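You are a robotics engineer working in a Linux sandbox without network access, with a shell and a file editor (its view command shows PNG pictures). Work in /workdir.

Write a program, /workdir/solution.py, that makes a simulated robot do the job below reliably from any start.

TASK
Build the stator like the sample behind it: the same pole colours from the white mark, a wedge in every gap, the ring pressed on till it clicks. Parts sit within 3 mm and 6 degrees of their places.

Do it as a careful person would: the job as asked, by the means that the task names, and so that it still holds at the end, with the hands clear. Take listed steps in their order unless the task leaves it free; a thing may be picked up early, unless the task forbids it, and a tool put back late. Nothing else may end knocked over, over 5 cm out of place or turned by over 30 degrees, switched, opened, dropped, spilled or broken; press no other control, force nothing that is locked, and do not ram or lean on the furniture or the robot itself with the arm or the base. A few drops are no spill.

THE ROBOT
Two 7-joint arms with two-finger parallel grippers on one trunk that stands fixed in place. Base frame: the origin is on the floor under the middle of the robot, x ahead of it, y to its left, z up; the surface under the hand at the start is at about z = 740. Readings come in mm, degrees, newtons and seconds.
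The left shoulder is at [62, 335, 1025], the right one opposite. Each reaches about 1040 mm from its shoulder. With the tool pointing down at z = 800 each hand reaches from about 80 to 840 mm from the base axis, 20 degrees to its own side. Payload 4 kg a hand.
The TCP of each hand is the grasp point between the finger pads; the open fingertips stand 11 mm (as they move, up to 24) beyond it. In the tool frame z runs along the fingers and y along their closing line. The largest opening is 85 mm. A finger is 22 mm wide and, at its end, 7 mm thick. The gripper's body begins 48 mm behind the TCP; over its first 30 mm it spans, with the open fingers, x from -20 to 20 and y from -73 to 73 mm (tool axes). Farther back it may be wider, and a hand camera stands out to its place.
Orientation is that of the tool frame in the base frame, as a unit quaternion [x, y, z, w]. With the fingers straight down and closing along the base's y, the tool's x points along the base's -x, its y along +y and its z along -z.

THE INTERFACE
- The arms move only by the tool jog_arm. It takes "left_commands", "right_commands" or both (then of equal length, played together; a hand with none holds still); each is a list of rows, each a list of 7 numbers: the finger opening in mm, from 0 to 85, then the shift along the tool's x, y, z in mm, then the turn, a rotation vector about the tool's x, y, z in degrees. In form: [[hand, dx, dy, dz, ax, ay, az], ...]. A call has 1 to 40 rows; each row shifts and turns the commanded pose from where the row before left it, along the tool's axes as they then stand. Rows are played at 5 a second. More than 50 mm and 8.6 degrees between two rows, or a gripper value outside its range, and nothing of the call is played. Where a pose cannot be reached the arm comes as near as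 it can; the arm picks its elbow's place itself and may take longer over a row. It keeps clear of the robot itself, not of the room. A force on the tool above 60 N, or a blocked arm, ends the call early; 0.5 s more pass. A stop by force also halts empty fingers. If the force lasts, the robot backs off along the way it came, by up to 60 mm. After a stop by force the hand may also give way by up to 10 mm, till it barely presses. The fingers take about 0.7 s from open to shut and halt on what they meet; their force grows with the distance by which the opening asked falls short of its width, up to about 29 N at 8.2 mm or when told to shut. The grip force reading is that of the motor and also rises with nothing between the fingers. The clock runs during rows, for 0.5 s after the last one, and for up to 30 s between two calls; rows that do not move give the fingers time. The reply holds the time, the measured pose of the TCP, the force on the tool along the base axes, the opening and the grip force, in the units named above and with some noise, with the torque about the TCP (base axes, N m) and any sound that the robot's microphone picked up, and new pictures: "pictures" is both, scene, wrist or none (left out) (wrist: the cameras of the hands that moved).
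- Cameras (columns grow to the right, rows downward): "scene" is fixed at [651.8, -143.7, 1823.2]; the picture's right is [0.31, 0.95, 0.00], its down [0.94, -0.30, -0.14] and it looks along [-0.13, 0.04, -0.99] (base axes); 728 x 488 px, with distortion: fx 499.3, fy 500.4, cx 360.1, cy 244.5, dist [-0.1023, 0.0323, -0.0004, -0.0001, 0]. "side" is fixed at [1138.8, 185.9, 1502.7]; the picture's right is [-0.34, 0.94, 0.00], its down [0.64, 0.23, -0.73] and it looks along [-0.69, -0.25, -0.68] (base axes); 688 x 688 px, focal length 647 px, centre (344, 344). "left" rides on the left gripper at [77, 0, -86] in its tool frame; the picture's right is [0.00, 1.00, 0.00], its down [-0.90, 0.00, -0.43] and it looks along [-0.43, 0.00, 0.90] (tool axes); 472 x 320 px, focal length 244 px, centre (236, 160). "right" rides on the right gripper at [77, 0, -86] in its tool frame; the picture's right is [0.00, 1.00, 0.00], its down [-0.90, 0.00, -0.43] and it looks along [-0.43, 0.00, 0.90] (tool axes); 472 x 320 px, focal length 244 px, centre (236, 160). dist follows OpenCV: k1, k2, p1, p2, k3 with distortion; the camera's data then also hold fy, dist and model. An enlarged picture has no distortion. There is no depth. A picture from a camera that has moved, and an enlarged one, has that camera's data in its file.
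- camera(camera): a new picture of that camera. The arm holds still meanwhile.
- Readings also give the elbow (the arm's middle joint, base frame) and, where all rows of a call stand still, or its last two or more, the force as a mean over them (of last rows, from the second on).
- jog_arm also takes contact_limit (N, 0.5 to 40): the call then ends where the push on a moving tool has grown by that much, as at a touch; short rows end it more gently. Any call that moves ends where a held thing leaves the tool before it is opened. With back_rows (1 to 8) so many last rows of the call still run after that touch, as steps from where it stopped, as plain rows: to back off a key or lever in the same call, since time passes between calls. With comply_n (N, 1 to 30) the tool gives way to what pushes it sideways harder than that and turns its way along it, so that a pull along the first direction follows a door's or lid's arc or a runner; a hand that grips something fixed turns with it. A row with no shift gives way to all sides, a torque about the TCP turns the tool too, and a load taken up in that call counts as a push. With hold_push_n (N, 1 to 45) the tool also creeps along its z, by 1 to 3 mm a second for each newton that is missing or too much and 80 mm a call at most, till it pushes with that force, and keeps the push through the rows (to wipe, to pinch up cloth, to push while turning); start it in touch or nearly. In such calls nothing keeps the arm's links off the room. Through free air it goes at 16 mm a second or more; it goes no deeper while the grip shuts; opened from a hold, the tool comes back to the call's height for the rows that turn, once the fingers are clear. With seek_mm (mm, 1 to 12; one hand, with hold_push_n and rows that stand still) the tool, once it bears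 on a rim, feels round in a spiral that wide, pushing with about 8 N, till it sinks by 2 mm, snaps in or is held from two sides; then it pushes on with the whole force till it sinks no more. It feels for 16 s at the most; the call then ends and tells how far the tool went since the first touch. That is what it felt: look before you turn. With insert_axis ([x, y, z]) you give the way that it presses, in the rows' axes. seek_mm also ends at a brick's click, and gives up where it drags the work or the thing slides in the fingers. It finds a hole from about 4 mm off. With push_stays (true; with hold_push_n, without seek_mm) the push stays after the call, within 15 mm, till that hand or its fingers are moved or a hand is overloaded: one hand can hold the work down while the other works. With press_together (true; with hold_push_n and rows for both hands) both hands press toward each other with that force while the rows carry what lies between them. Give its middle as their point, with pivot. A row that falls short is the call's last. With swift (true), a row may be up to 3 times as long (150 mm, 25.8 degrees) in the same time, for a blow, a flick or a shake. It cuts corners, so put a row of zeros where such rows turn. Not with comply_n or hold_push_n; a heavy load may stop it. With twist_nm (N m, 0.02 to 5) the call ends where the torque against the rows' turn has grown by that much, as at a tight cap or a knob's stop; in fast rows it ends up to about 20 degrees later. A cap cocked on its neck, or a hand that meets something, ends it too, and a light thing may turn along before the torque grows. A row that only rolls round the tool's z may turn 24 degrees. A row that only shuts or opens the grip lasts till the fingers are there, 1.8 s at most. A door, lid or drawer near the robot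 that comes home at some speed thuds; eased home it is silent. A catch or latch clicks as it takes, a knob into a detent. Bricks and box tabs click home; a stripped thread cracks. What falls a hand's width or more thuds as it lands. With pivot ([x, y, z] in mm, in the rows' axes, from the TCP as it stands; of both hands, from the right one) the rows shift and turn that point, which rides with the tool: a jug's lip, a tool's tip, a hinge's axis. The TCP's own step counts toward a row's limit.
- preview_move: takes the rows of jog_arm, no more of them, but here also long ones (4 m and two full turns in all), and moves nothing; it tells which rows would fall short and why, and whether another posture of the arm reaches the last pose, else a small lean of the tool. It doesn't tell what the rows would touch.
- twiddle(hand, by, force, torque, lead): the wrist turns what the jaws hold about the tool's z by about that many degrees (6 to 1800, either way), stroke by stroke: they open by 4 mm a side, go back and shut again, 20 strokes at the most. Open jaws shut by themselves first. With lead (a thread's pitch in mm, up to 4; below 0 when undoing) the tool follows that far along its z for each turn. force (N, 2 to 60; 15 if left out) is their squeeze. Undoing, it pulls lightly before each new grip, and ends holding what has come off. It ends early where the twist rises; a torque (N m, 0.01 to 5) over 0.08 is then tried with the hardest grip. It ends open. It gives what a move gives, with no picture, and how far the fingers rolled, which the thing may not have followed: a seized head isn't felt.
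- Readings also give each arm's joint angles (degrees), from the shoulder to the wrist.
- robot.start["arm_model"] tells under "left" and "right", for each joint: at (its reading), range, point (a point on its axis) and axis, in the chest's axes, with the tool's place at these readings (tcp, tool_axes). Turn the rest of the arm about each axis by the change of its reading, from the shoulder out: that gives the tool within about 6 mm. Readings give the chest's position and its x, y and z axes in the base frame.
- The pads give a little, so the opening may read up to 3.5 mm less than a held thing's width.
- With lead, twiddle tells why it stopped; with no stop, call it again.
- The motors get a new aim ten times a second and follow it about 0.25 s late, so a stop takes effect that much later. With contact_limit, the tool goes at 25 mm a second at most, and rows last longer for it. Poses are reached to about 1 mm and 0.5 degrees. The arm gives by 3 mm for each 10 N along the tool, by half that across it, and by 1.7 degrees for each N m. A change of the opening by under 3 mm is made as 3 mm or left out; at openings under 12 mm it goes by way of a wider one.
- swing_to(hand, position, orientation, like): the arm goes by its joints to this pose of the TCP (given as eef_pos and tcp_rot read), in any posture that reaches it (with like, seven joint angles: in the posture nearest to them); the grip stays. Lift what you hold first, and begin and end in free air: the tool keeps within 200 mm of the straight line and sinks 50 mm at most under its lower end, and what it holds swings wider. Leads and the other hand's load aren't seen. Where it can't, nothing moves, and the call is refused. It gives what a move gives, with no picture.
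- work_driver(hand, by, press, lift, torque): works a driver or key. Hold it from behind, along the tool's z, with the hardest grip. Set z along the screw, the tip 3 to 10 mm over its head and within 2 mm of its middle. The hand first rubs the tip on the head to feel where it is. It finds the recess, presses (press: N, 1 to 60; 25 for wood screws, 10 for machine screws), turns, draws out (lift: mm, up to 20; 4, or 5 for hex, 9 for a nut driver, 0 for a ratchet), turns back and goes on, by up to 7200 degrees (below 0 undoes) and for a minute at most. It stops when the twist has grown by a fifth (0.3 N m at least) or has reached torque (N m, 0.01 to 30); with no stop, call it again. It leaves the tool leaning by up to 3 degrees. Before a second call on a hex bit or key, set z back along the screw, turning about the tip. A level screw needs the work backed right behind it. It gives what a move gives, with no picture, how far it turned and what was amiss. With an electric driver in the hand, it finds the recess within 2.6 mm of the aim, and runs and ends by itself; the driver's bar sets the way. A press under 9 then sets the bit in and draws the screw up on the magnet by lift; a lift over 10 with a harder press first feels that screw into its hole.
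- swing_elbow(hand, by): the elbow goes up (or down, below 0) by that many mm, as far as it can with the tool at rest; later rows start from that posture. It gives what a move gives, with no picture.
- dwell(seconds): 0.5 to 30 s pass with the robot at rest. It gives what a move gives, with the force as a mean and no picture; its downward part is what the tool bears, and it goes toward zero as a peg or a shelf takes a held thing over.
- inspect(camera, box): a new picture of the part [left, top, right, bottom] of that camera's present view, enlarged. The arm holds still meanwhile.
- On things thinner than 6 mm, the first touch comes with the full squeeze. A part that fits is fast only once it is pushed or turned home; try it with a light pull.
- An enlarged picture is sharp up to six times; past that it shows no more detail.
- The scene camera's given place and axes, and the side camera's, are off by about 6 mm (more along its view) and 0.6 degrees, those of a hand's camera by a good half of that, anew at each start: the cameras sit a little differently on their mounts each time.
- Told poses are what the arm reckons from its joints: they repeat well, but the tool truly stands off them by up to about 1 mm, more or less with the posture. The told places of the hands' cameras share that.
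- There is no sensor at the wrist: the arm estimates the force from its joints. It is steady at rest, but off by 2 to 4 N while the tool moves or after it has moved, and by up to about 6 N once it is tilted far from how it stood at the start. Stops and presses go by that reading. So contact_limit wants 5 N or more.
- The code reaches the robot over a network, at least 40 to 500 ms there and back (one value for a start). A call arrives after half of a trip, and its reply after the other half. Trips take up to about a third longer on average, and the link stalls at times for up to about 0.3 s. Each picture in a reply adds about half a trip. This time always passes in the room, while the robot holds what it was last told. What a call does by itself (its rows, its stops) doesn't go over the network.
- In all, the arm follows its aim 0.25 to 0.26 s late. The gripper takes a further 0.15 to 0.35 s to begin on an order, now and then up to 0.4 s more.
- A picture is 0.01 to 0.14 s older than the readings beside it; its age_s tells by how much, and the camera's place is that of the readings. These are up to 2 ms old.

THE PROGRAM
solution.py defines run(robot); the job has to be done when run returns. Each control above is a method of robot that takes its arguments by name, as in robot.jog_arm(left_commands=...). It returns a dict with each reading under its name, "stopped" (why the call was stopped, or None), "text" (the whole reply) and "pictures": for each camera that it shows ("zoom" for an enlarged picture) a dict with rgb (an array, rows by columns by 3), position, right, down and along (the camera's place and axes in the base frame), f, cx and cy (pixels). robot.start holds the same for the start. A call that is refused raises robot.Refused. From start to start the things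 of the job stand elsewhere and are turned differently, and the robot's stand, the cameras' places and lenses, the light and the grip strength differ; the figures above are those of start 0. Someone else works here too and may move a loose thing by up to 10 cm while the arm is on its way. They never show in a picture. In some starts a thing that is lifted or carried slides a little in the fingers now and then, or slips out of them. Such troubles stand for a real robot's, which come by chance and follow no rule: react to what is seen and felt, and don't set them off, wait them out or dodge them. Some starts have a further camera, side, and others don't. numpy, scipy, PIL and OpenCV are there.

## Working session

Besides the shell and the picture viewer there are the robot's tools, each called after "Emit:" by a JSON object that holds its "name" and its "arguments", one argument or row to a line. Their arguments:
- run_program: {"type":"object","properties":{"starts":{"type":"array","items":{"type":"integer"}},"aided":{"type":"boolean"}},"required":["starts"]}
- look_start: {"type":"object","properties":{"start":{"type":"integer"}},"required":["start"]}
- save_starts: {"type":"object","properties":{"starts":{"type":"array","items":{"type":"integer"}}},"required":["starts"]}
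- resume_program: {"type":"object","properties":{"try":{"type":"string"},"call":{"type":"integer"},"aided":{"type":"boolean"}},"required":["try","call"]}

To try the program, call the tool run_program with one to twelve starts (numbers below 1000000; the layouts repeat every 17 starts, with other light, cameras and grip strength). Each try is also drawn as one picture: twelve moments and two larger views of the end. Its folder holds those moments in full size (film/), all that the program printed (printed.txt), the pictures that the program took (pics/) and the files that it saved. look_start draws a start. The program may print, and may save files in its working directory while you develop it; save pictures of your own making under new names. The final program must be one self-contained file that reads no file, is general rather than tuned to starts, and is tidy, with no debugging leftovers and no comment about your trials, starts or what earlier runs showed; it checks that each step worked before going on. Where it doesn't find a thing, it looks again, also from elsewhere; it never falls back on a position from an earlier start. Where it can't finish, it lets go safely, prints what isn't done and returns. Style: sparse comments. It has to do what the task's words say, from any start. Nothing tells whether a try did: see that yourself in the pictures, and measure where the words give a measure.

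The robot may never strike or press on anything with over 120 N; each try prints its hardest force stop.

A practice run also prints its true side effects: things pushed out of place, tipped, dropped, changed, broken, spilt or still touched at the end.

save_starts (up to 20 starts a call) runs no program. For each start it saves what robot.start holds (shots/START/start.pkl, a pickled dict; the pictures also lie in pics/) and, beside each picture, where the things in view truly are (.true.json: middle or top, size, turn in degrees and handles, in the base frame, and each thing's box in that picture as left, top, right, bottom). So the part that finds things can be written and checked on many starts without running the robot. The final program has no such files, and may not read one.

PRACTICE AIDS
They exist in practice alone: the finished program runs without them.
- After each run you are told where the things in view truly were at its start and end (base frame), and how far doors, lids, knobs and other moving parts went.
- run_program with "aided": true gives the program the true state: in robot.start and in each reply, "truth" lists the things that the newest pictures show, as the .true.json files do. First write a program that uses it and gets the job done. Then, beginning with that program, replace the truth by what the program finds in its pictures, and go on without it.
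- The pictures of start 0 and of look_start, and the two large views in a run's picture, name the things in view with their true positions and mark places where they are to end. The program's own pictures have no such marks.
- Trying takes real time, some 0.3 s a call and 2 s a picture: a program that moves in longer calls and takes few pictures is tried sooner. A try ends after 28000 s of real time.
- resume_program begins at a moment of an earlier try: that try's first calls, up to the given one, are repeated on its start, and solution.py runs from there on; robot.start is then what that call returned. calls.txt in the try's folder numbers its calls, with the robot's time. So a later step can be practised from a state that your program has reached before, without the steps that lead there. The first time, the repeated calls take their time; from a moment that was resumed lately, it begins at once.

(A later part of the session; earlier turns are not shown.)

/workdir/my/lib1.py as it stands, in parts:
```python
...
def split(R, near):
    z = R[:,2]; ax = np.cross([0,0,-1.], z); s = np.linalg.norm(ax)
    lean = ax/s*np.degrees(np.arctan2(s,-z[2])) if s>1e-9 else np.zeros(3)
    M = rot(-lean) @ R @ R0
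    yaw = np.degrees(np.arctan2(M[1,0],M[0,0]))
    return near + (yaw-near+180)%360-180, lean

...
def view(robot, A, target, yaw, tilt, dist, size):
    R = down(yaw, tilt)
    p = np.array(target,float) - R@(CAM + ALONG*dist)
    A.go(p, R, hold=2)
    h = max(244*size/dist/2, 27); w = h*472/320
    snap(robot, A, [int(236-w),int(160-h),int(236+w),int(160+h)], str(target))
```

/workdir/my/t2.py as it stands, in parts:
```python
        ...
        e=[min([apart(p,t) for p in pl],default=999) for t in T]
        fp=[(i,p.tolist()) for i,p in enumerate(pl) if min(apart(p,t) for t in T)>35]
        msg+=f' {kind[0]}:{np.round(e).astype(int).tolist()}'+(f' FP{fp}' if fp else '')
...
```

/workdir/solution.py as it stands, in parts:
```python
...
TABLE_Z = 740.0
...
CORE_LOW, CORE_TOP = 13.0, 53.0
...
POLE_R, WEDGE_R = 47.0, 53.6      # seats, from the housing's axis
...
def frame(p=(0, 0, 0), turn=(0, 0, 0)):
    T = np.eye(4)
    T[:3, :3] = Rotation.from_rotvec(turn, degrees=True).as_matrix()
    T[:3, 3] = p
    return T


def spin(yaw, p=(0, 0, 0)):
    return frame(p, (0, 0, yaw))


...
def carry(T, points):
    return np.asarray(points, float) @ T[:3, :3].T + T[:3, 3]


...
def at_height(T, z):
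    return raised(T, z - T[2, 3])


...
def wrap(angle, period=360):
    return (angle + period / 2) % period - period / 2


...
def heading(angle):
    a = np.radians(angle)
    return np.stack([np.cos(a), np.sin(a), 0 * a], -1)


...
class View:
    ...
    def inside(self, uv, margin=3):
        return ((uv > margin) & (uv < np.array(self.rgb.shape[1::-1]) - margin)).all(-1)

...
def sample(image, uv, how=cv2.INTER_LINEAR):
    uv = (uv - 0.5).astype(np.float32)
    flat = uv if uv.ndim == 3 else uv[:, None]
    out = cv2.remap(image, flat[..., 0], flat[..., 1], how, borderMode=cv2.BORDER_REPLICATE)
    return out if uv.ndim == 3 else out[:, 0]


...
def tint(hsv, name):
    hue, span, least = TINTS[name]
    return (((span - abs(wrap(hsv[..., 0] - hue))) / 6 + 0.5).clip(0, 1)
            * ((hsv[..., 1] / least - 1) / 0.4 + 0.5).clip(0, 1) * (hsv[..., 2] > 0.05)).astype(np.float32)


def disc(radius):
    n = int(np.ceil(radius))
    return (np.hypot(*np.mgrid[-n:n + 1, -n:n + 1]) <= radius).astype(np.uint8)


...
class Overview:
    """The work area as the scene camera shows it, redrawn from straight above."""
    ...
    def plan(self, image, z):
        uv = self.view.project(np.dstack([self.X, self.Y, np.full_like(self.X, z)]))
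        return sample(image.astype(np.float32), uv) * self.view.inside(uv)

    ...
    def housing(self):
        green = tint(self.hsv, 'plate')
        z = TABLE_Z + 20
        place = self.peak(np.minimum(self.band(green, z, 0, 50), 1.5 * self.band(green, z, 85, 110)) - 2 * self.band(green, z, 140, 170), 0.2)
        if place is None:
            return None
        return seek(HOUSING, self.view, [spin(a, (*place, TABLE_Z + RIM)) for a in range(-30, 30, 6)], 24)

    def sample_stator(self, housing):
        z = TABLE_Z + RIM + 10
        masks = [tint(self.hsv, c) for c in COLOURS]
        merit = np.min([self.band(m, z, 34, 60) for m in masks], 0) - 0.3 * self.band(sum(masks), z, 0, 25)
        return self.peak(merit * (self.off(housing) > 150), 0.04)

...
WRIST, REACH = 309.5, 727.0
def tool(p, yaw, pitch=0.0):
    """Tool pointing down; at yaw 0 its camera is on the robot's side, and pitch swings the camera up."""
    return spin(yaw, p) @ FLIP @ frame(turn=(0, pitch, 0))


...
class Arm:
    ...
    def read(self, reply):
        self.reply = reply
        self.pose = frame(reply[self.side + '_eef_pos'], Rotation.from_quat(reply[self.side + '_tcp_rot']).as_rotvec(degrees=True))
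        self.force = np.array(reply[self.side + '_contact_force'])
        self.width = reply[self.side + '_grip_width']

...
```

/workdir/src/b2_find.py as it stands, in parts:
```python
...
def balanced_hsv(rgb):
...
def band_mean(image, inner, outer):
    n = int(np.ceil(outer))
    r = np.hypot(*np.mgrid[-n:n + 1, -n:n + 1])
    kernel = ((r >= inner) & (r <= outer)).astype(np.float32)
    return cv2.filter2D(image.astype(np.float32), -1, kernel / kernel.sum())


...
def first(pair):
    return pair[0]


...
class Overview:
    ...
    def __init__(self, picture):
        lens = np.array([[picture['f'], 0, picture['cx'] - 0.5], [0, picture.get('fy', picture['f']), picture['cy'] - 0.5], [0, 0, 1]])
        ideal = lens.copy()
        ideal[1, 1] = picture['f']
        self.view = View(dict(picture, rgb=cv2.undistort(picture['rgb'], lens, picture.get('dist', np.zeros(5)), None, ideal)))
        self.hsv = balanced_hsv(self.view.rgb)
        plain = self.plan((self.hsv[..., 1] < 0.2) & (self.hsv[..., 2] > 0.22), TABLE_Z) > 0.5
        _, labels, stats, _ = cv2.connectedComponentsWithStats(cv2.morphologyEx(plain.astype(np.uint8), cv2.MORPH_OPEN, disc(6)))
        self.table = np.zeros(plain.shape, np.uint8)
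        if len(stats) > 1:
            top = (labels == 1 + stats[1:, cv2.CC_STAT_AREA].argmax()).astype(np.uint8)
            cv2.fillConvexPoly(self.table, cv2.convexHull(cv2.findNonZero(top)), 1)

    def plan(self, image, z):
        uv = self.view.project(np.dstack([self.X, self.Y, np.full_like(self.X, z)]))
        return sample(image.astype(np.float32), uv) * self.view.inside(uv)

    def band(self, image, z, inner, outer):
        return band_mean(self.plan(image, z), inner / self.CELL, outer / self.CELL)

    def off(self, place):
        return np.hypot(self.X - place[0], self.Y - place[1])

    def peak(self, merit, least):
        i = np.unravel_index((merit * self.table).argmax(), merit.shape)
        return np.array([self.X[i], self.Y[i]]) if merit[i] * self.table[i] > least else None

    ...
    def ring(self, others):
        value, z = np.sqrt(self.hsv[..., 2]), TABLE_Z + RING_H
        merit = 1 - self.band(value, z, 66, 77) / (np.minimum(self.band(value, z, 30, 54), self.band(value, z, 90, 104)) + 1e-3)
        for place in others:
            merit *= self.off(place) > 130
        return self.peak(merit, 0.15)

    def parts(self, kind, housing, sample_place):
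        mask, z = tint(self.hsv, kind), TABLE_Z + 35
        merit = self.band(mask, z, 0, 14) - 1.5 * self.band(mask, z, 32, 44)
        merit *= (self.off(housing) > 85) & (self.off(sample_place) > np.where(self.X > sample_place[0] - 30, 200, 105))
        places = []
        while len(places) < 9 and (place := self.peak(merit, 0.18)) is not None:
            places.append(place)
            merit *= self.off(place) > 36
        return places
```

View /workdir/start0/pics/000_scene.png

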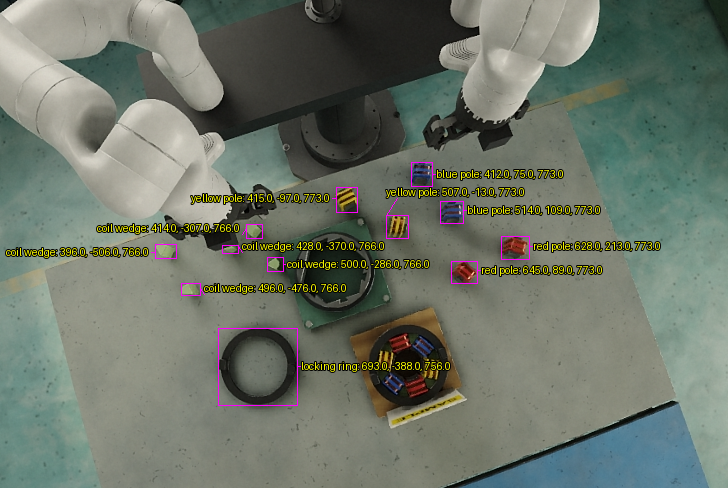

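```bash
cd /workdir; export OMP_NUM_THREADS=1; cat src/{a_geom,b_vision,b2_find,c_arm,dbg}.py > solution.py; cat > my/t3.py <<'E'
import sys; sys.path.insert(0,'.')
from solution import *
import pickle, json, time, glob
for d in sorted(glob.glob('shots/*'),key=lambda s:int(s[6:])):
    s=pickle.load(open(f'{d}/start.pkl','rb'))
    o=Overview(s['pictures']['scene']); H=o.housing(); S=o.sample_stator(H[:2,3])
    tr=json.load(open(f'{d}/pics/000_scene.true.json'))['things']
    sh={k:np.array(s['chest position'])+s['arm_model'][k]['point'][1] for k in ('left','right')}
    def dist(T,k): return np.linalg.norm(carry(T,(0,0,-WRIST))-sh[k])
    H=at_height(spin(0,H[:3,3]),807)
    out=[]
    for a in range(0,360,60):
        seat=H@spin(a)@frame((POLE_R,0,-CORE_TOP+25))
        out.append('/'.join(str(int(min(dist(seat@tool((0,0,78),-90,p),k) for p in (-25,0,25)))) for k in ('left','right')))
    print(d[6:],sh['left'].round(),H[:2,3].round(),S,out)
    print('    ',' '.join(f"{t['name'][0] if 'pole' in t['name'] else t['name'].split()[1][0].upper()}({t['centre'][0]:.0f},{t['centre'][1]:.0f})"+'/'.join(str(int(dist(tool((*t['centre'][:2],830),0),k))) for k in ('left','right')) for t in tr if 'wedge' not in t['name']))
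    print('    W',' '.join(f"({t['centre'][0]:.0f},{t['centre'][1]:.0f})"+str(int(dist(tool((*t['centre'][:2],830),0),'right'))) for t in tr if 'wedge' in t['name']))
E
python my/t3.py
```

```text
0 [  61.  335. 1025.] [ 551. -168.] [775. -80.] ['662/554', '574/501', '644/401', '588/463', '604/421', '736/424']
     r(645,89)643/733 y(415,-97)569/445 b(412,75)451/554 r(628,213)590/799 y(507,-13)576/565 b(514,109)518/647 R(693,-388)966/649
    W (383,-382)349 (414,-307)376 (396,-506)397 (428,-370)390 (500,-286)460 (496,-476)476
1 [  62.  335. 1025.] [ 648. -172.] [ 910.  -152.5] ['744/643', '647/575', '705/483', '666/551', '668/499', '796/512']
     r(784,124)760/863 y(715,-49)766/722 b(489,201)461/694 r(629,214)590/797 y(781,-9)805/797 b(576,-23)636/612 R(741,-461)1052/700
    W (639,-301)589 (491,-334)444 (504,-433)467 (580,-314)531 (587,-401)541 (606,-500)580
2 [  60.  336. 1025.] [566. -37.] [845.  107.5] ['613/591', '506/592', '553/475', '530/504', '519/504', '644/474']
     r(605,231)566/795 y(413,184)400/639 b(407,348)365/775 r(650,361)601/921 y(634,140)617/755 b(411,261)376/702 R(679,-287)885/634 S(837,131)811/915
    W (391,-169)390 (395,-219)375 (409,-288)373 (462,-147)460 (476,-263)440 (542,-242)507
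3 [  61.  335. 1025.] [662. -63.] [945.   72.5] ['710/675', '599/647', '638/540', '625/585', '606/564', '727/551']
     r(691,189)657/829 y(573,131)563/703 b(525,300)479/796 r(710,315)659/927 y(700,79)698/772 b(484,124)486/636 R(840,-214)960/799
    W (546,-156)532 (632,-365)585 (636,-433)597 (686,-192)653 (590,-206)559 (606,-307)560
4 [  60.  335. 1025.] [ 668. -120.] [890.  60.] ['739/673', '634/622', '681/523', '657/581', '647/543', '771/544']
     r(741,187)706/867 y(502,70)528/612 b(549,243)510/767 r(716,300)666/922 y(731,42)741/780 b(583,171)560/738 R(733,-302)933/687
    W (497,-216)470 (482,-271)445 (490,-412)455 (537,-329)494 (536,-269)497 (555,-483)533
5 [  60.  335. 1025.] [ 606. -117.] [845.  40.] ['684/604', '583/562', '638/459', '604/513', '602/481', '729/477']
     r(667,176)638/793 y(518,79)537/619 b(530,240)493/742 r(605,155)585/733 y(671,50)684/723 b(596,41)622/656 R(731,-294)927/677
    W (583,-395)535 (480,-303)431 (441,-415)403 (455,-237)416 (527,-367)478 (637,-496)607
6 [  61.  335. 1025.] [556. -74.] [845.  40.] ['619/572', '518/560', '573/446', '539/483', '537/474', '664/451']
     r(583,205)550/762 y(389,114)412/569 b(420,298)378/738 r(519,283)475/779 y(598,73)608/687 b(498,151)488/665 R(650,-320)888/604
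    W (416,-137)425 (412,-232)387 (419,-393)384 (471,-252)437 (401,-282)366 (509,-318)467
7 [  60.  335. 1025.] [649. -22.] [850.  107.5] ['684/673', '570/663', '602/550', '598/585', '572/577', '690/554']
     r(690,261)645/876 y(562,126)556/692 b(556,376)511/875 r(650,369)602/927 y(697,157)671/814 b(519,256)480/758 R(748,-246)908/705 S(859,112)837/924
    W (482,-185)464 (535,-228)502 (612,-413)571 (578,-136)568 (603,-272)561 (526,-348)482
8 [  61.  335. 1025.] [557. -68.] [822.5 -52.5] ['617/574', '515/565', '569/450', '537/486', '533/479', '661/454']
     r(674,134)655/783 y(392,27)466/505 b(494,285)451/766 r(716,280)667/908 y(570,56)592/654 b(480,165)466/664 R(681,-339)923/634 S(820,-63)865/817
    W (477,-192)458 (397,-249)368 (437,-413)404 (561,-184)538 (529,-245)493 (523,-327)479
9 [  60.  336. 1025.] [596. -70.] [862.5   2.5] ['654/611', '549/592', '597/481', '572/522', '563/507', '688/489']
     r(711,107)699/797 y(630,182)601/779 b(444,307)401/757 r(595,331)547/863 y(644,119)633/750 b(447,89)472/587 R(750,-281)932/704
    W (451,-185)436 (590,-283)547 (473,-370)433 (505,-258)468 (604,-373)560 (615,-426)577
10 [  59.  335. 1025.] [667. -24.] [935. 125.] ['702/689', '587/674', '618/563', '615/600', '588/589', '705/568']
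     r(781,257)734/941 y(509,158)496/677 b(515,269)474/765 r(647,323)598/890 y(666,173)638/800 b(649,248)606/837 R(753,-208)888/715
    W (538,-201)510 (491,-251)455 (603,-401)560 (575,-130)567 (586,-267)544 (540,-341)495
11 [  59.  335. 1025.] [662. -74.] [915. -35.] ['715/674', '605/642', '645/536', '631/584', '613/559', '735/549']
     r(689,185)657/826 y(546,128)541/682 b(520,227)486/736 r(714,247)670/884 y(744,51)750/796 b(624,210)589/794 R(715,-289)912/670
    W (493,-130)495 (539,-339)496 (516,-398)478 (508,-248)474 (563,-215)533 (716,-425)676
12 [  60.  336. 1025.] [540. -28.] [785.  30.] ['587/569', '480/580', '530/460', '504/483', '495/492', '620/455']
     r(671,278)624/874 y(400,177)392/626 b(410,270)374/709 r(517,203)489/716 y(624,187)594/778 b(601,272)556/822 R(699,-206)845/664 S(803,32)810/838
    W (537,-159)523 (431,-267)396 (551,-300)508 (473,-166)463 (410,-194)396 (496,-318)453
13 [  60.  335. 1025.] [654. -16.] [900.  65.] ['686/677', '571/669', '602/555', '600/589', '572/583', '690/559']
     r(740,278)691/923 y(611,193)580/772 b(622,327)573/876 r(806,301)755/987 y(699,154)674/813 b(537,126)533/674 R(798,-234)939/754
    W (542,-183)519 (490,-216)461 (507,-313)462 (641,-212)605 (669,-314)620 (545,-256)505
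14 [  60.  336. 1025.] [ 662. -132.] [855.    2.5] ['739/659', '636/605', '686/507', '658/567', '651/526', '777/529']
     r(712,163)683/825 y(499,-15)573/552 b(500,153)489/664 r(666,228)625/832 y(602,75)611/686 b(530,63)555/623 R(849,-299)1018/795
    W (515,-314)466 (508,-393)463 (597,-500)570 (649,-322)597 (565,-351)515 (673,-407)624
15 [  60.  335. 1025.] [654. -70.] [920.   27.5] ['706/667', '597/638', '637/531', '622/577', '605/555', '727/543']
     r(710,181)677/839 y(605,96)605/706 b(642,187)611/791 r(633,320)584/879 y(742,110)726/824 b(526,81)542/636 R(858,-294)1022/810
    W (529,-260)491 (485,-332)443 (638,-312)592 (583,-273)541 (555,-214)524 (678,-396)634
16 [  64.  326. 1025.] [554.  30.] [790.   27.5] ['573/602', '457/632', '490/507', '486/519', '459/542', '578/495']
     r(692,290)639/897 y(493,181)467/684 b(574,315)523/837 r(718,368)665/970 y(611,162)582/752 b(489,305)441/779 R(681,-238)844/640
    W (443,-65)483 (417,-127)430 (414,-207)394 (582,-95)587 (547,-252)508 (484,-205)459
```

```bash
cd /workdir; export OMP_NUM_THREADS=1; python my/t2.py | cut -c1-330; cat > my/t4.py <<'E'
import sys; sys.path.insert(0,'.')
from solution import *
import pickle
ims=[]
for n in map(int,sys.argv[1:]):
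    s=pickle.load(open(f'shots/{n}/start.pkl','rb'))
    o=Overview(s['pictures']['scene'])
    im=np.dstack([o.plan(o.view.rgb[...,c],775) for c in (2,1,0)]).astype(np.uint8)
    m=o.plan(tint(o.hsv,'wedge'),775); b=o.plan(tint(o.hsv,'blue'),775)
    k=np.dstack([b*255,m*255,o.table*80]).astype(np.uint8)
    ims.append(np.hstack([im,k]))
cv2.imwrite('my/a.png',np.vstack(ims))
E
python my/t4.py 14 2 9
```

```text
0 [ 551. -168.] 0 [775. -80.]  r:[13, 13] y:[4, 4] b:[11, 7] FP[(1, [1062.5, 75.0]), (3, [1072.5, 127.5]), (4, [1055.0, 32.5]), (5, [1072.5, 165.0])] w:[61, 8, 9, 16, 6, 6] FP[(5, [350.0, 450.0]), (6, [347.5, 487.5])] r:[8] 2.5
1 [ 648. -172.] 0 [ 910.  -152.5]  r:[12, 4] y:[6, 7] b:[9, 10] FP[(2, [1147.5, -80.0]), (3, [1147.5, 270.0]), (4, [1147.5, -2.5]), (5, [1147.5, 140.0]), (6, [1147.5, -42.5]), (7, [1147.5, 200.0]), (8, [1147.5, 307.5])] w:[5, 2, 4, 2, 6, 5] FP[(6, [460.0, 452.5]), (7, [450.0, 417.5])] r:[5] 2.5
2 [566. -37.] 0 [845.  107.5]  r:[18, 20] y:[26, 18] b:[21, 67] FP[(0, [1090.0, -182.5]), (1, [1087.5, -122.5]), (2, [1090.0, -85.0]), (3, [1087.5, -42.5]), (4, [1085.0, -220.0]), (5, [1090.0, -5.0]), (6, [1087.5, 50.0]), (7, [1085.0, 112.5])] w:[19, 22, 20, 24, 23, 20] FP[(6, [320.0, 402.5]), (7, [320.0, 477.5]), (8, [322.5, 90
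3 [662. -63.] 0 [945.   72.5]  r:[11, 18] y:[13, 14] b:[10, 8] w:[10, 11, 12, 13, 13, 10] r:[12] 2.0
4 [ 668. -120.] 0 [890.  60.]  r:[17, 13] y:[17, 12] b:[14, 18] w:[18, 13, 19, 21, 22, 15] FP[(6, [540.0, 497.5])] r:[12] 2.2
5 [ 606. -117.] 0 [845.  40.]  r:[1, 8] y:[7, 5] b:[5, 4] FP[(2, [1120.0, 447.5]), (3, [1117.5, 125.0]), (4, [1117.5, -517.5])] w:[4, 8, 5, 8, 7, 7] FP[(2, [370.0, -25.0]), (7, [362.5, 132.5]), (8, [362.5, -197.5])] r:[4] 1.9
6 [556. -74.] 0 [845.  40.]  r:[5, 8] y:[12, 14] b:[17, 15] FP[(2, [1062.5, 487.5]), (3, [1060.0, -87.5])] w:[9, 13, 11, 12, 5, 9] FP[(5, [402.5, 535.0])] r:[4] 2.2
7 [649. -22.] 0 [850.  107.5]  r:[8, 2] y:[4, 12] b:[8, 7] w:[5, 4, 8, 3, 9, 7] FP[(6, [432.5, 480.0]), (7, [432.5, 595.0]), (8, [432.5, 405.0])] r:[9] 2.0
8 [557. -68.] 0 [822.5 -52.5]  r:[6, 14] y:[8, 10] b:[12, 2] FP[(2, [1092.5, 517.5]), (3, [1087.5, 432.5]), (4, [1092.5, 480.0]), (5, [1085.0, 395.0]), (6, [1082.5, 357.5]), (7, [1080.0, 320.0])] w:[9, 11, 11, 9, 6, 11] r:[11] 1.9
9 [596. -70.] 0 [862.5   2.5]  r:[11, 5] y:[9, 7] b:[7, 5] FP[(2, [1115.0, -90.0]), (3, [1115.0, -37.5]), (4, [1115.0, -237.5]), (5, [1115.0, 0.0]), (6, [1112.5, 37.5]), (7, [1115.0, -165.0]), (8, [1110.0, -660.0])] w:[11, 10, 11, 9, 14, 8] FP[(6, [382.5, 602.5]), (7, [380.0, 127.5]), (8, [377.5, 412.5])] r:[8] 1.8
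10 [667. -24.] 0 [935. 125.]  r:[9, 13] y:[20, 10] b:[13, 15] w:[22, 22, 16, 24, 17, 18] FP[(6, [532.5, 597.5])] r:[15] 1.6
11 [662. -74.] 0 [915. -35.]  r:[3, 4] y:[13, 10] b:[9, 11] w:[12, 12, 7, 11, 7, 6] FP[(6, [442.5, 132.5]), (7, [437.5, 390.0]), (8, [437.5, 7.5])] r:[10] 2.0
12 [540. -28.] 0 [785.  30.]  r:[22, 17] y:[18, 18] b:[21, 15] FP[(2, [1047.5, 275.0])] w:[10, 11, 14, 11, 13, 17] r:[12] 2.0
13 [654. -16.] 0 [900.  65.]  r:[7, 8] y:[11, 4] b:[9, 4] w:[11, 6, 11, 10, 15, 9] FP[(6, [417.5, 470.0]), (7, [405.0, 195.0]), (8, [405.0, 75.0])] r:[7] 2.0
14 [ 662. -132.] 0 [855.    2.5]  r:[11, 12] y:[22, 10] b:[21, 14] w:[17, 17, 16, 17, 19, 12] FP[(6, [535.0, 490.0]), (7, [765.0, -207.5]), (8, [770.0, -160.0])] r:[13] 2.1
15 [654. -70.] 0 [920.   27.5]  r:[5, 0] y:[8, 4] b:[5, 8] w:[5, 9, 2, 9, 8, 1] FP[(6, [497.5, 562.5])] r:[2] 1.9
16 [554.  30.] 0 [790.   27.5]  r:[11, 11] y:[8, 4] b:[8, 3] FP[(2, [1065.0, 95.0]), (3, [1060.0, 535.0])] w:[10, 10, 9, 8, 11, 11] FP[(6, [452.5, 662.5])] r:[7] 2.1
```

View /workdir/my/a.png

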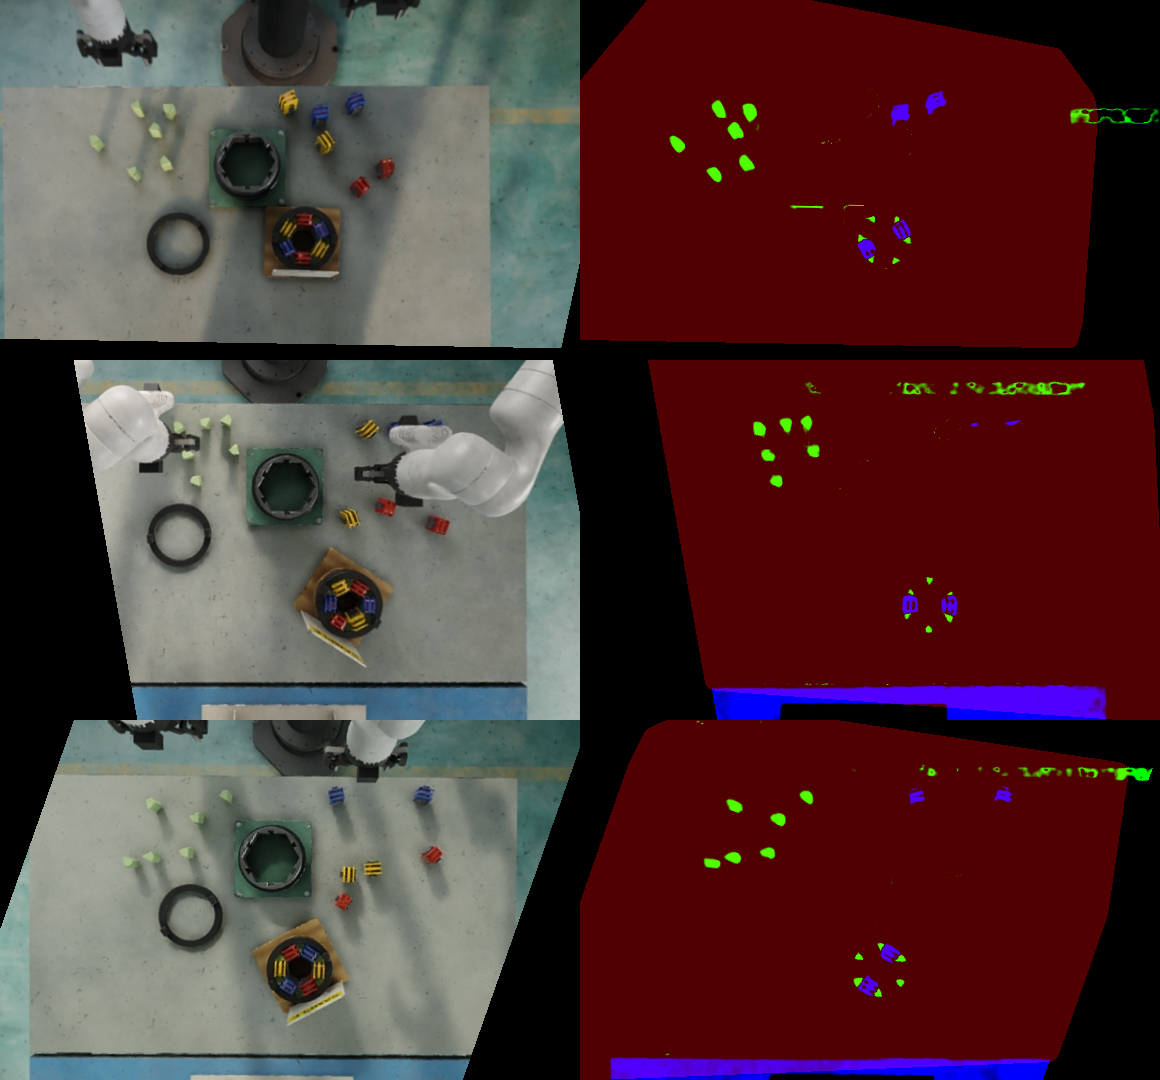

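```bash
cd /workdir; export OMP_NUM_THREADS=1; cat > my/t4.py <<'E'
import sys; sys.path.insert(0,'.')
from solution import *
import pickle
ims=[]
for n in range(17):
    s=pickle.load(open(f'shots/{n}/start.pkl','rb'))
    o=Overview(s['pictures']['scene'])
    hsv=o.hsv
    cool=hsv[...,1]*np.clip(1.5-abs(wrap(hsv[...,0]-165))/50,0,1)
    c=o.plan(cool,740); sat=o.plan(hsv[...,1],740)
    plain=((c<0.06)&(sat<0.2)&(o.plan(hsv[...,2],740)>0.2)).astype(np.uint8)
    _, labels, stats, _ = cv2.connectedComponentsWithStats(cv2.morphologyEx(plain, cv2.MORPH_OPEN, disc(8)))
    top = (labels == 1 + stats[1:, cv2.CC_STAT_AREA].argmax()).astype(np.uint8)
    hull=np.zeros_like(top); cv2.fillConvexPoly(hull, cv2.convexHull(cv2.findNonZero(top)), 1)
    k=np.dstack([np.clip(c*1500,0,255),top*120,hull*120]).astype(np.uint8)
    ims.append(cv2.resize(k,None,fx=.5,fy=.5))
ims+= [ims[0]*0]*3
cv2.imwrite('my/a.png',np.vstack([np.hstack(ims[i:i+4]) for i in range(0,20,4)]))
E
python my/t4.py
```

```text
(no output)
```

View /workdir/my/a.png

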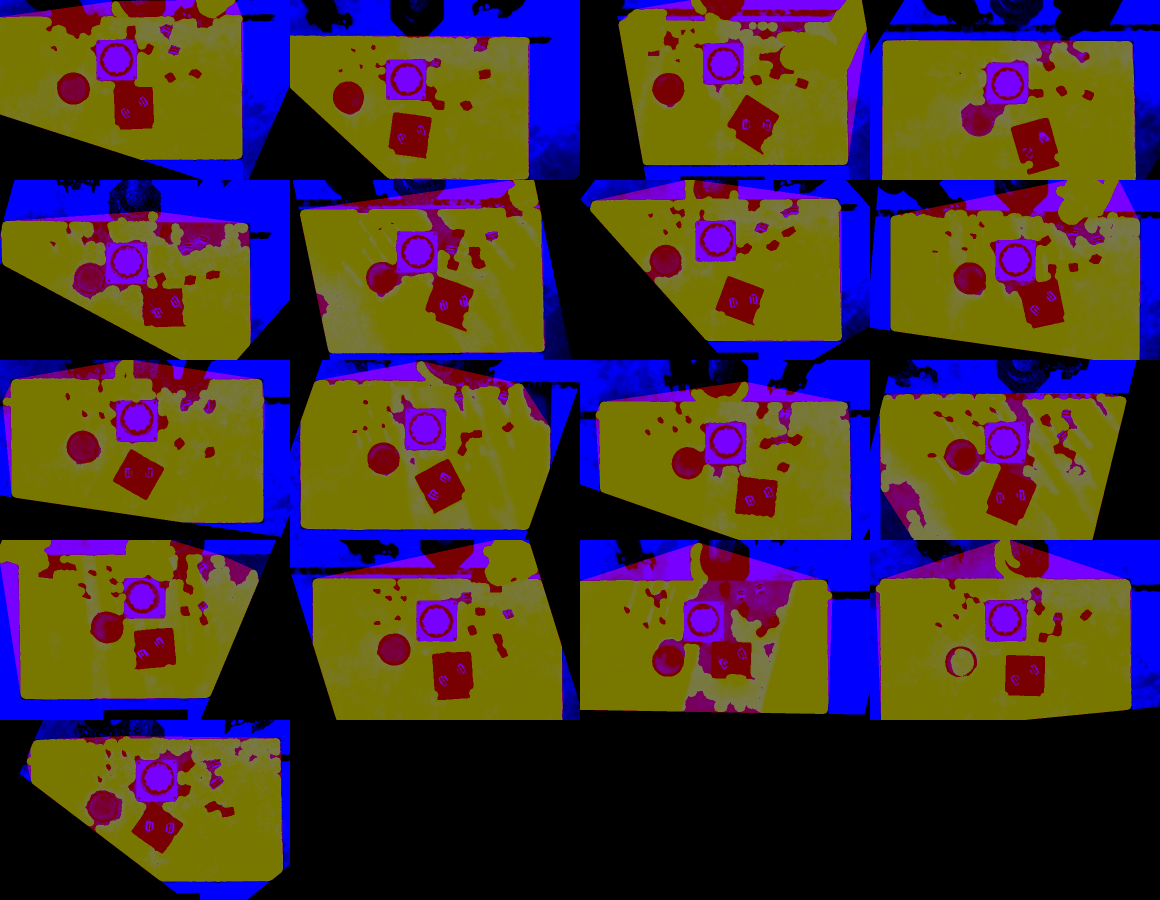

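```bash
cd /workdir; export OMP_NUM_THREADS=1; python - <<'E'
import re
s=open('src/b2_find.py').read()
a=s.index("        plain = self.plan((self.hsv[..., 1] < 0.2)"); b=s.index("    def plan(self, image, z):")
s=s[:a]+"\n"+s[b:]
s=s.replace("""        i = np.unravel_index((merit * self.table).argmax(), merit.shape)
        return np.array([self.X[i], self.Y[i]]) if merit[i] * self.table[i] > least else None""","""        i = np.unravel_index(merit.argmax(), merit.shape)
        return np.array([self.X[i], self.Y[i]]) if merit[i] > least else None""")
a=s.index("    def parts(self, kind")
s=s[:a]+'''    def parts(self, kind, housing, sample_place):
        """Places of compact spots of the part's colour, the clearest first."""
        mask, z = tint(self.hsv, kind), TABLE_Z + 35
        fine = self.band(mask, z, 0, 6)
        steps = (heading(np.arange(0, 180, 15.0))[:, :2] * 36 / self.CELL).round().astype(int)
        streak = np.max([np.minimum(np.roll(fine, s, (0, 1)), np.roll(fine, -s, (0, 1))) for s in steps], 0)
        merit = self.band(mask, z, 0, 14) - self.band(mask, z, 32, 44) - 0.7 * streak
        merit *= (self.off(housing) > 85) & (self.off(sample_place) > np.where(self.X > sample_place[0] - 30, 200, 105))
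        merit *= np.hypot(self.X, abs(self.Y) - 330) < 950
        places = []
        while len(places) < 9 and (place := self.peak(merit, 0.22)) is not None:
            places.append(np.r_[place, merit.max()])  #D
            merit *= self.off(place) > 36
        return places
'''
open('src/b2_find.py','w').write(s)
E
cat src/{a_geom,b_vision,b2_find,c_arm,dbg}.py > solution.py
sed -i 's/fp=\[(i,p.tolist())/fp=[(i,p.round(2).tolist())/; s/msg+=f'"'"' {kind\[0\]}:/msg+=f'"'"' {kind[0]}{min([p[2] for p in pl[:len(T)]]) if kind!="ring" else 0:.2f}:/' my/t2.py; python my/t2.py | cut -c1-300
```

```text
0 [ 551. -168.] 0 [775. -80.]  r0.97:[13, 13] y0.59:[4, 4] b0.54:[11, 7] w0.69:[61, 8, 9, 16, 6, 6] FP[(5, [342.5, 577.5, 0.69]), (6, [352.5, 515.0, 0.64]), (7, [355.0, 450.0, 0.35])] r0.00:[1096] FP[(0, [845.0, 697.5])] 2.6
1 [ 648. -172.] 0 [ 910.  -152.5]  r1.00:[12, 4] y0.99:[6, 7] b0.89:[5, 10] w0.85:[5, 2, 4, 2, 6, 5] FP[(6, [455.0, 510.0, 0.8]), (7, [455.0, 447.5, 0.76])] r0.00:[293] FP[(0, [790.0, -750.0])] 2.5
2 [566. -37.] 0 [845.  107.5]  r0.99:[18, 20] y0.87:[26, 18] b0.36:[21, 67] w0.89:[19, 20, 20, 24, 23, 20] FP[(6, [322.5, 402.5, 0.59]), (7, [315.0, 477.5, 0.47]), (8, [322.5, 300.0, 0.46])] r0.00:[631] FP[(0, [250.0, -750.0])] 2.5
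3 [662. -63.] 0 [945.   72.5]  r1.00:[11, 18] y0.96:[13, 14] b0.95:[10, 8] w0.68:[10, 11, 12, 13, 13, 10] FP[(5, [390.0, 677.5, 0.68]), (6, [392.5, 552.5, 0.67]), (8, [395.0, 612.5, 0.54])] r0.00:[797] FP[(0, [250.0, -750.0])] 2.5
4 [ 668. -120.] 0 [890.  60.]  r0.92:[7, 17] y0.77:[17, 12] b0.76:[14, 22] w0.85:[18, 13, 19, 21, 22, 15] FP[(6, [540.0, 497.5, 0.8]), (7, [535.0, 562.5, 0.67])] r0.00:[448] FP[(0, [752.5, -750.0])] 2.5
5 [ 606. -117.] 0 [845.  40.]  r0.99:[3, 8] y0.78:[7, 5] b0.86:[5, 4] w0.75:[4, 8, 5, 8, 7, 7] FP[(2, [370.0, -25.0, 0.8]), (7, [362.5, 132.5, 0.28]), (8, [362.5, -197.5, 0.23])] r0.00:[963] FP[(0, [250.0, 540.0])] 2.4
6 [556. -74.] 0 [845.  40.]  r0.96:[5, 8] y0.82:[12, 14] b0.77:[15, 15] w0.74:[9, 12, 11, 12, 5, 9] FP[(6, [392.5, 587.5, 0.71]), (7, [402.5, 535.0, 0.7])] r0.00:[1068] FP[(0, [250.0, 670.0])] 3.1
7 [649. -22.] 0 [850.  107.5]  r1.00:[8, 2] y0.73:[4, 12] b0.62:[8, 7] w0.91:[5, 4, 8, 3, 9, 7] FP[(6, [435.0, 670.0, 0.79]), (7, [437.5, 597.5, 0.67]), (8, [430.0, 477.5, 0.62])] r0.00:[594] FP[(0, [1062.5, -750.0])] 3.4
8 [557. -68.] 0 [822.5 -52.5]  r1.00:[6, 14] y0.92:[9, 11] b0.82:[12, 2] w0.95:[9, 11, 11, 9, 6, 11] FP[(6, [472.5, 665.0, 0.5])] r0.00:[523] FP[(0, [1005.0, -750.0])] 2.3
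9 [596. -70.] 0 [862.5   2.5]  r0.99:[11, 5] y0.76:[9, 7] b0.86:[7, 5] w0.91:[11, 10, 11, 9, 14, 8] FP[(5, [385.0, 655.0, 0.91]), (7, [387.5, 597.5, 0.64]), (8, [380.0, 127.5, 0.5])] r0.00:[686] FP[(0, [250.0, -750.0])] 2.5
10 [667. -24.] 0 [935. 125.]  r0.98:[9, 16] y0.89:[13, 10] b0.78:[13, 15] FP[(2, [537.5, 237.5, 0.25])] w0.96:[22, 22, 16, 24, 17, 18] FP[(6, [530.0, 670.0, 0.76]), (7, [532.5, 600.0, 0.74])] r0.00:[578] FP[(0, [952.5, -750.0])] 2.5
11 [662. -74.] 0 [915. -35.]  r0.99:[3, 4] y0.64:[13, 10] b0.70:[9, 11] w0.95:[12, 12, 7, 11, 7, 6] FP[(6, [442.5, 132.5, 0.66]), (7, [437.5, 392.5, 0.47]), (8, [437.5, 7.5, 0.45])] r0.00:[655] FP[(0, [250.0, -750.0])] 2.6
12 [540. -28.] 0 [785.  30.]  r0.98:[22, 17] y0.97:[18, 18] b0.68:[21, 15] w0.94:[10, 9, 14, 11, 10, 17] r0.00:[994] FP[(0, [285.0, 697.5])] 2.7
13 [654. -16.] 0 [900.  65.]  r0.95:[7, 8] y0.73:[11, 4] b0.62:[9, 4] w0.97:[11, 6, 11, 10, 15, 9] FP[(6, [405.0, 195.0, 0.33]), (7, [417.5, 470.0, 0.33]), (8, [402.5, 77.5, 0.28])] r0.00:[932] FP[(0, [250.0, 520.0])] 2.5
14 [ 662. -132.] 0 [855.    2.5]  r1.00:[11, 12] y0.94:[22, 10] b0.95:[24, 11] w0.97:[17, 17, 16, 17, 19, 12] FP[(6, [535.0, 490.0, 0.71]), (7, [547.5, 615.0, 0.37])] r0.00:[13] 2.2
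15 [654. -70.] 0 [920.   27.5]  r1.00:[5, 3] y0.84:[8, 4] b0.60:[5, 8] w0.88:[5, 9, 2, 9, 8, 1] FP[(6, [502.5, 640.0, 0.5]), (7, [497.5, 565.0, 0.31])] r0.00:[2] 2.8
16 [554.  30.] 0 [790.   27.5]  r0.97:[11, 11] y0.92:[11, 4] b0.62:[10, 3] w0.90:[10, 10, 9, 8, 11, 11] FP[(6, [452.5, 662.5, 0.49])] r0.00:[669] FP[(0, [250.0, -750.0])] 2.3
```

```bash
cd /workdir; export OMP_NUM_THREADS=1; python - <<'E'
s=open('src/b2_find.py').read()
s=s.replace("""        self.hsv = balanced_hsv(self.view.rgb)

""","""        self.hsv = balanced_hsv(self.view.rgb)
        self.grey = (self.hsv[..., 1] < 0.13) & (self.hsv[..., 2] > 0.15)

""")
s=s.replace("""        merit = self.band(mask, z, 0, 14) - self.band(mask, z, 32, 44) - 0.7 * streak
""","""        merit = self.band(mask, z, 0, 14) - self.band(mask, z, 32, 44) - 0.7 * streak
        merit *= (self.band(self.grey, z, 28, 70) / 0.55).clip(0, 1) ** 2
""")
s=s.replace("""        for place in others:
            merit *= self.off(place) > 130
""","""        merit *= self.band(self.grey, z, 90, 130) > 0.3
        for place in others:
            merit *= self.off(place) > 130
""")
s=s.replace("""        merit *= np.hypot(self.X, abs(self.Y) - 330) < 950
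""","")
s=s.replace("""        i = np.unravel_index(merit.argmax(), merit.shape)
""","""        merit = merit * (np.hypot(self.X, abs(self.Y) - 330) < 1050)
        i = np.unravel_index(merit.argmax(), merit.shape)
""")
s=s.replace("places.append(np.r_[place, merit.max()])  #D","places.append(np.r_[place, merit[self.off(place) == 0]])  #D")
open('src/b2_find.py','w').write(s)
E
cat src/{a_geom,b_vision,b2_find,c_arm,dbg}.py > solution.py
python my/t2.py | cut -c1-300
```

```text
0 [ 551. -168.] 0 [775. -80.]  r0.97:[13, 13] y0.59:[4, 4] b0.54:[11, 7] w0.85:[61, 8, 9, 16, 6, 6] r0.00:[417] FP[(0, [900.0, -750.0])] 2.8
1 [ 648. -172.] 0 [ 910.  -152.5]  r1.00:[12, 4] y0.99:[6, 7] b0.89:[5, 10] w0.85:[5, 2, 4, 2, 6, 5] r0.00:[293] FP[(0, [790.0, -750.0])] 2.7
2 [566. -37.] 0 [845.  107.5]  r0.99:[18, 20] y0.87:[26, 18] b0.36:[21, 67] w0.89:[19, 20, 20, 24, 23, 20] FP[(6, [322.5, 70.0, 0.38]), (7, [315.0, 495.0, 0.26])] r0.00:[25] 2.7
3 [662. -63.] 0 [945.   72.5]  r1.00:[11, 18] y0.96:[13, 14] b0.95:[10, 8] w0.66:[10, 11, 12, 13, 13, 10] r0.00:[12] 2.7
4 [ 668. -120.] 0 [890.  60.]  r0.92:[7, 17] y0.77:[17, 12] b0.76:[14, 22] w0.85:[18, 16, 19, 21, 22, 15] FP[(6, [540.0, 492.5, 0.4])] r0.00:[448] FP[(0, [752.5, -750.0])] 2.8
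5 [ 606. -117.] 0 [845.  40.]  r0.99:[3, 8] y0.78:[7, 5] b0.86:[5, 4] w0.75:[4, 8, 5, 8, 7, 7] FP[(2, [370.0, -25.0, 0.8]), (7, [362.5, -197.5, 0.23])] r0.00:[963] FP[(0, [250.0, 540.0])] 2.8
6 [556. -74.] 0 [845.  40.]  r0.96:[5, 8] y0.82:[12, 14] b0.77:[15, 15] w0.74:[9, 12, 11, 12, 5, 9] FP[(6, [405.0, 532.5, 0.34])] r0.00:[470] FP[(0, [460.0, -750.0])] 3.3
7 [649. -22.] 0 [850.  107.5]  r1.00:[8, 2] y0.73:[4, 12] b0.62:[8, 7] w0.91:[5, 4, 8, 3, 9, 7] FP[(6, [422.5, 422.5, 0.43]), (7, [440.0, 480.0, 0.35]), (8, [425.0, -17.5, 0.26])] r0.00:[9] 2.9
8 [557. -68.] 0 [822.5 -52.5]  r1.00:[6, 14] y0.92:[9, 11] b0.82:[12, 2] w0.95:[9, 11, 11, 9, 6, 11] r0.00:[11] 3.2
9 [596. -70.] 0 [862.5   2.5]  r0.99:[11, 5] y0.76:[9, 7] b0.86:[7, 5] w0.83:[11, 10, 11, 9, 14, 8] FP[(6, [380.0, 127.5, 0.5]), (7, [377.5, 412.5, 0.41])] r0.00:[562] FP[(0, [440.0, -750.0])] 3.1
10 [667. -24.] 0 [935. 125.]  r0.98:[9, 16] y0.89:[13, 10] b0.78:[13, 15] FP[(2, [537.5, 237.5, 0.25])] w0.96:[22, 22, 16, 24, 17, 18] FP[(6, [532.5, 595.0, 0.4])] r0.00:[15] 2.8
11 [662. -74.] 0 [915. -35.]  r0.99:[3, 4] y0.64:[13, 10] b0.70:[9, 11] w0.95:[12, 12, 7, 11, 7, 6] FP[(6, [442.5, 132.5, 0.64]), (7, [437.5, 7.5, 0.45]), (8, [442.5, 382.5, 0.43])] r0.00:[550] FP[(0, [415.0, -750.0])] 3.0
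12 [540. -28.] 0 [785.  30.]  r0.98:[22, 17] y0.97:[18, 18] b0.68:[21, 15] w0.94:[10, 9, 14, 11, 10, 17] r0.00:[12] 3.7
13 [654. -16.] 0 [900.  65.]  r0.95:[7, 8] y0.73:[11, 4] b0.62:[9, 4] w0.97:[11, 6, 11, 10, 15, 9] FP[(6, [420.0, 467.5, 0.32]), (7, [410.0, 197.5, 0.29]), (8, [402.5, 77.5, 0.26])] r0.00:[932] FP[(0, [250.0, 520.0])] 3.5
14 [ 662. -132.] 0 [855.    2.5]  r1.00:[11, 12] y0.94:[22, 10] b0.95:[24, 11] w0.97:[17, 17, 16, 17, 19, 12] FP[(6, [535.0, 487.5, 0.45])] r0.00:[13] 2.8
15 [654. -70.] 0 [920.   27.5]  r1.00:[5, 3] y0.84:[8, 4] b0.60:[5, 8] w0.88:[5, 9, 2, 9, 8, 1] r0.00:[2] 3.7
16 [554.  30.] 0 [790.   27.5]  r0.97:[11, 11] y0.92:[11, 4] b0.62:[10, 3] w0.90:[10, 10, 9, 8, 11, 11] r0.00:[578] FP[(0, [250.0, -622.5])] 3.7
```

```bash
cd /workdir; export OMP_NUM_THREADS=1; python - <<'E'
s=open('src/b2_find.py').read()
s=s.replace("""        return sample(image.astype(np.float32), uv) * self.view.inside(uv)

    def band(self, image, z, inner, outer):
        return band_mean(self.plan(image, z), inner / self.CELL, outer / self.CELL)
""","""        return sample(image.astype(np.float32), uv), self.view.inside(uv)

    def band(self, image, z, inner, outer):
        \"\"\"The mean of the image between two distances from each place at height z.\"\"\"
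        values, seen = self.plan(image, z)
        total, share = (band_mean(m, inner / self.CELL, outer / self.CELL) for m in (values * seen, seen))
        return total / np.maximum(share, 0.3)
""")
s=s.replace("""        merit *= self.band(self.grey, z, 90, 130) > 0.3
""","""        merit *= (self.band(self.grey, z, 90, 130) > 0.3) & self.plan(value, z)[1]
""")
open('src/b2_find.py','w').write(s)
E
cat src/{a_geom,b_vision,b2_find,c_arm,dbg}.py > solution.py
python my/t2.py | cut -c1-300
```

```text
0 [ 551. -168.] 0 [775. -80.]  r0.97:[13, 13] y0.59:[4, 4] b0.54:[11, 7] w0.85:[61, 8, 9, 16, 6, 6] r0.00:[8] 3.8
1 [ 648. -172.] 0 [ 910.  -152.5]  r1.00:[12, 4] y0.99:[6, 7] b0.89:[5, 10] w0.85:[5, 2, 4, 2, 6, 5] r0.00:[5] 4.4
2 [566. -37.] 0 [845.  107.5]  r0.99:[18, 20] y0.87:[26, 18] b0.36:[21, 67] w0.89:[19, 20, 20, 24, 23, 20] FP[(6, [322.5, 70.0, 0.38]), (7, [315.0, 495.0, 0.26])] r0.00:[25] 3.9
3 [662. -63.] 0 [945.   72.5]  r1.00:[11, 18] y0.96:[13, 14] b0.95:[10, 8] w0.66:[10, 11, 12, 13, 13, 10] r0.00:[12] 3.7
4 [ 668. -120.] 0 [890.  60.]  r0.92:[7, 17] y0.77:[17, 12] b0.76:[14, 22] w0.85:[18, 16, 19, 21, 22, 15] FP[(6, [540.0, 492.5, 0.4])] r0.00:[12] 4.0
5 [ 606. -117.] 0 [845.  40.]  r0.99:[3, 8] y0.78:[7, 5] b0.86:[5, 4] w0.75:[4, 8, 5, 8, 7, 7] FP[(2, [370.0, -25.0, 0.8]), (7, [362.5, -197.5, 0.23])] r0.00:[4] 3.9
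6 [556. -74.] 0 [845.  40.]  r0.96:[5, 8] y0.82:[12, 14] b0.77:[15, 15] w0.74:[9, 12, 11, 12, 5, 9] FP[(6, [405.0, 532.5, 0.34])] r0.00:[4] 3.4
7 [649. -22.] 0 [850.  107.5]  r1.00:[8, 2] y0.73:[4, 12] b0.62:[8, 7] w0.91:[5, 4, 8, 3, 9, 7] FP[(6, [422.5, 422.5, 0.43]), (7, [440.0, 480.0, 0.35]), (8, [425.0, -17.5, 0.26])] r0.00:[9] 3.5
8 [557. -68.] 0 [822.5 -52.5]  r1.00:[6, 14] y0.92:[9, 11] b0.82:[12, 2] w0.95:[9, 11, 11, 9, 6, 11] r0.00:[11] 3.8
9 [596. -70.] 0 [862.5   2.5]  r0.99:[11, 5] y0.76:[9, 7] b0.86:[7, 5] w0.83:[11, 10, 11, 9, 14, 8] FP[(6, [380.0, 127.5, 0.5]), (7, [377.5, 412.5, 0.41])] r0.00:[8] 3.5
10 [667. -24.] 0 [935. 125.]  r0.98:[9, 16] y0.89:[13, 10] b0.78:[13, 15] FP[(2, [537.5, 237.5, 0.25])] w0.96:[22, 22, 16, 24, 17, 18] FP[(6, [532.5, 595.0, 0.4])] r0.00:[15] 3.8
11 [662. -74.] 0 [915. -35.]  r0.99:[3, 4] y0.64:[13, 10] b0.70:[9, 11] w0.95:[12, 12, 7, 11, 7, 6] FP[(6, [442.5, 132.5, 0.64]), (7, [437.5, 7.5, 0.45]), (8, [442.5, 382.5, 0.43])] r0.00:[10] 4.1
12 [540. -28.] 0 [785.  30.]  r0.98:[22, 17] y0.97:[18, 18] b0.68:[21, 15] FP[(2, [1047.5, 277.5, 0.27])] w0.94:[10, 9, 14, 11, 10, 17] r0.00:[12] 4.3
13 [654. -16.] 0 [900.  65.]  r0.95:[7, 8] y0.73:[11, 4] b0.62:[9, 4] w0.97:[11, 6, 11, 10, 15, 9] FP[(6, [415.0, 482.5, 0.64]), (7, [410.0, 197.5, 0.29]), (8, [402.5, 77.5, 0.26])] r0.00:[7] 3.8
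14 [ 662. -132.] 0 [855.    2.5]  r1.00:[11, 12] y0.94:[22, 10] b0.95:[24, 11] w0.97:[17, 17, 16, 17, 19, 12] FP[(6, [535.0, 487.5, 0.45])] r0.00:[13] 3.1
15 [654. -70.] 0 [920.   27.5]  r1.00:[5, 3] y0.84:[8, 4] b0.60:[5, 8] w0.88:[5, 9, 2, 9, 8, 1] r0.00:[2] 3.7
16 [554.  30.] 0 [790.   27.5]  r0.97:[11, 11] y0.92:[11, 4] b0.62:[10, 3] w0.90:[10, 10, 9, 8, 11, 11] r0.00:[7] 3.1
```

Emit:
{"name": "save_starts", "arguments": {
  "starts": [17,18,19,20,21,22,23,24,25,26,27,28,29,30,31,32,33]
}}

```text
shots/17: start.pkl, pics/000_scene.true.json, pics/000_right.true.json, pics/000_left.true.json, pics/000_side.true.json
shots/18: start.pkl, pics/000_scene.true.json, pics/000_right.true.json, pics/000_left.true.json, pics/000_side.true.json
shots/19: start.pkl, pics/000_scene.true.json, pics/000_right.true.json, pics/000_left.true.json, pics/000_side.true.json
shots/20: start.pkl, pics/000_scene.true.json, pics/000_right.true.json, pics/000_left.true.json, pics/000_side.true.json
shots/21: start.pkl, pics/000_scene.true.json, pics/000_right.true.json, pics/000_left.true.json, pics/000_side.true.json
shots/22: start.pkl, pics/000_scene.true.json, pics/000_right.true.json, pics/000_left.true.json, pics/000_side.true.json
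shots/23: start.pkl, pics/000_scene.true.json, pics/000_right.true.json, pics/000_left.true.json, pics/000_side.true.json
shots/24: start.pkl, pics/000_scene.true.json, pics/000_right.true.json, pics/000_left.true.json, pics/000_side.true.json
shots/25: start.pkl, pics/000_scene.true.json, pics/000_right.true.json, pics/000_left.true.json, pics/000_side.true.json
shots/26: start.pkl, pics/000_scene.true.json, pics/000_right.true.json, pics/000_left.true.json, pics/000_side.true.json
shots/27: start.pkl, pics/000_scene.true.json, pics/000_right.true.json, pics/000_left.true.json, pics/000_side.true.json
shots/28: start.pkl, pics/000_scene.true.json, pics/000_right.true.json, pics/000_left.true.json, pics/000_side.true.json
shots/29: start.pkl, pics/000_scene.true.json, pics/000_right.true.json, pics/000_left.true.json, pics/000_side.true.json
shots/30: start.pkl, pics/000_scene.true.json, pics/000_right.true.json, pics/000_left.true.json, pics/000_side.true.json
shots/31: start.pkl, pics/000_scene.true.json, pics/000_right.true.json, pics/000_left.true.json, pics/000_side.true.json
shots/32: start.pkl, pics/000_scene.true.json, pics/000_right.true.json, pics/000_left.true.json, pics/000_side.true.json
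shots/33: start.pkl, pics/000_scene.true.json, pics/000_right.true.json, pics/000_left.true.json, pics/000_side.true.json
```

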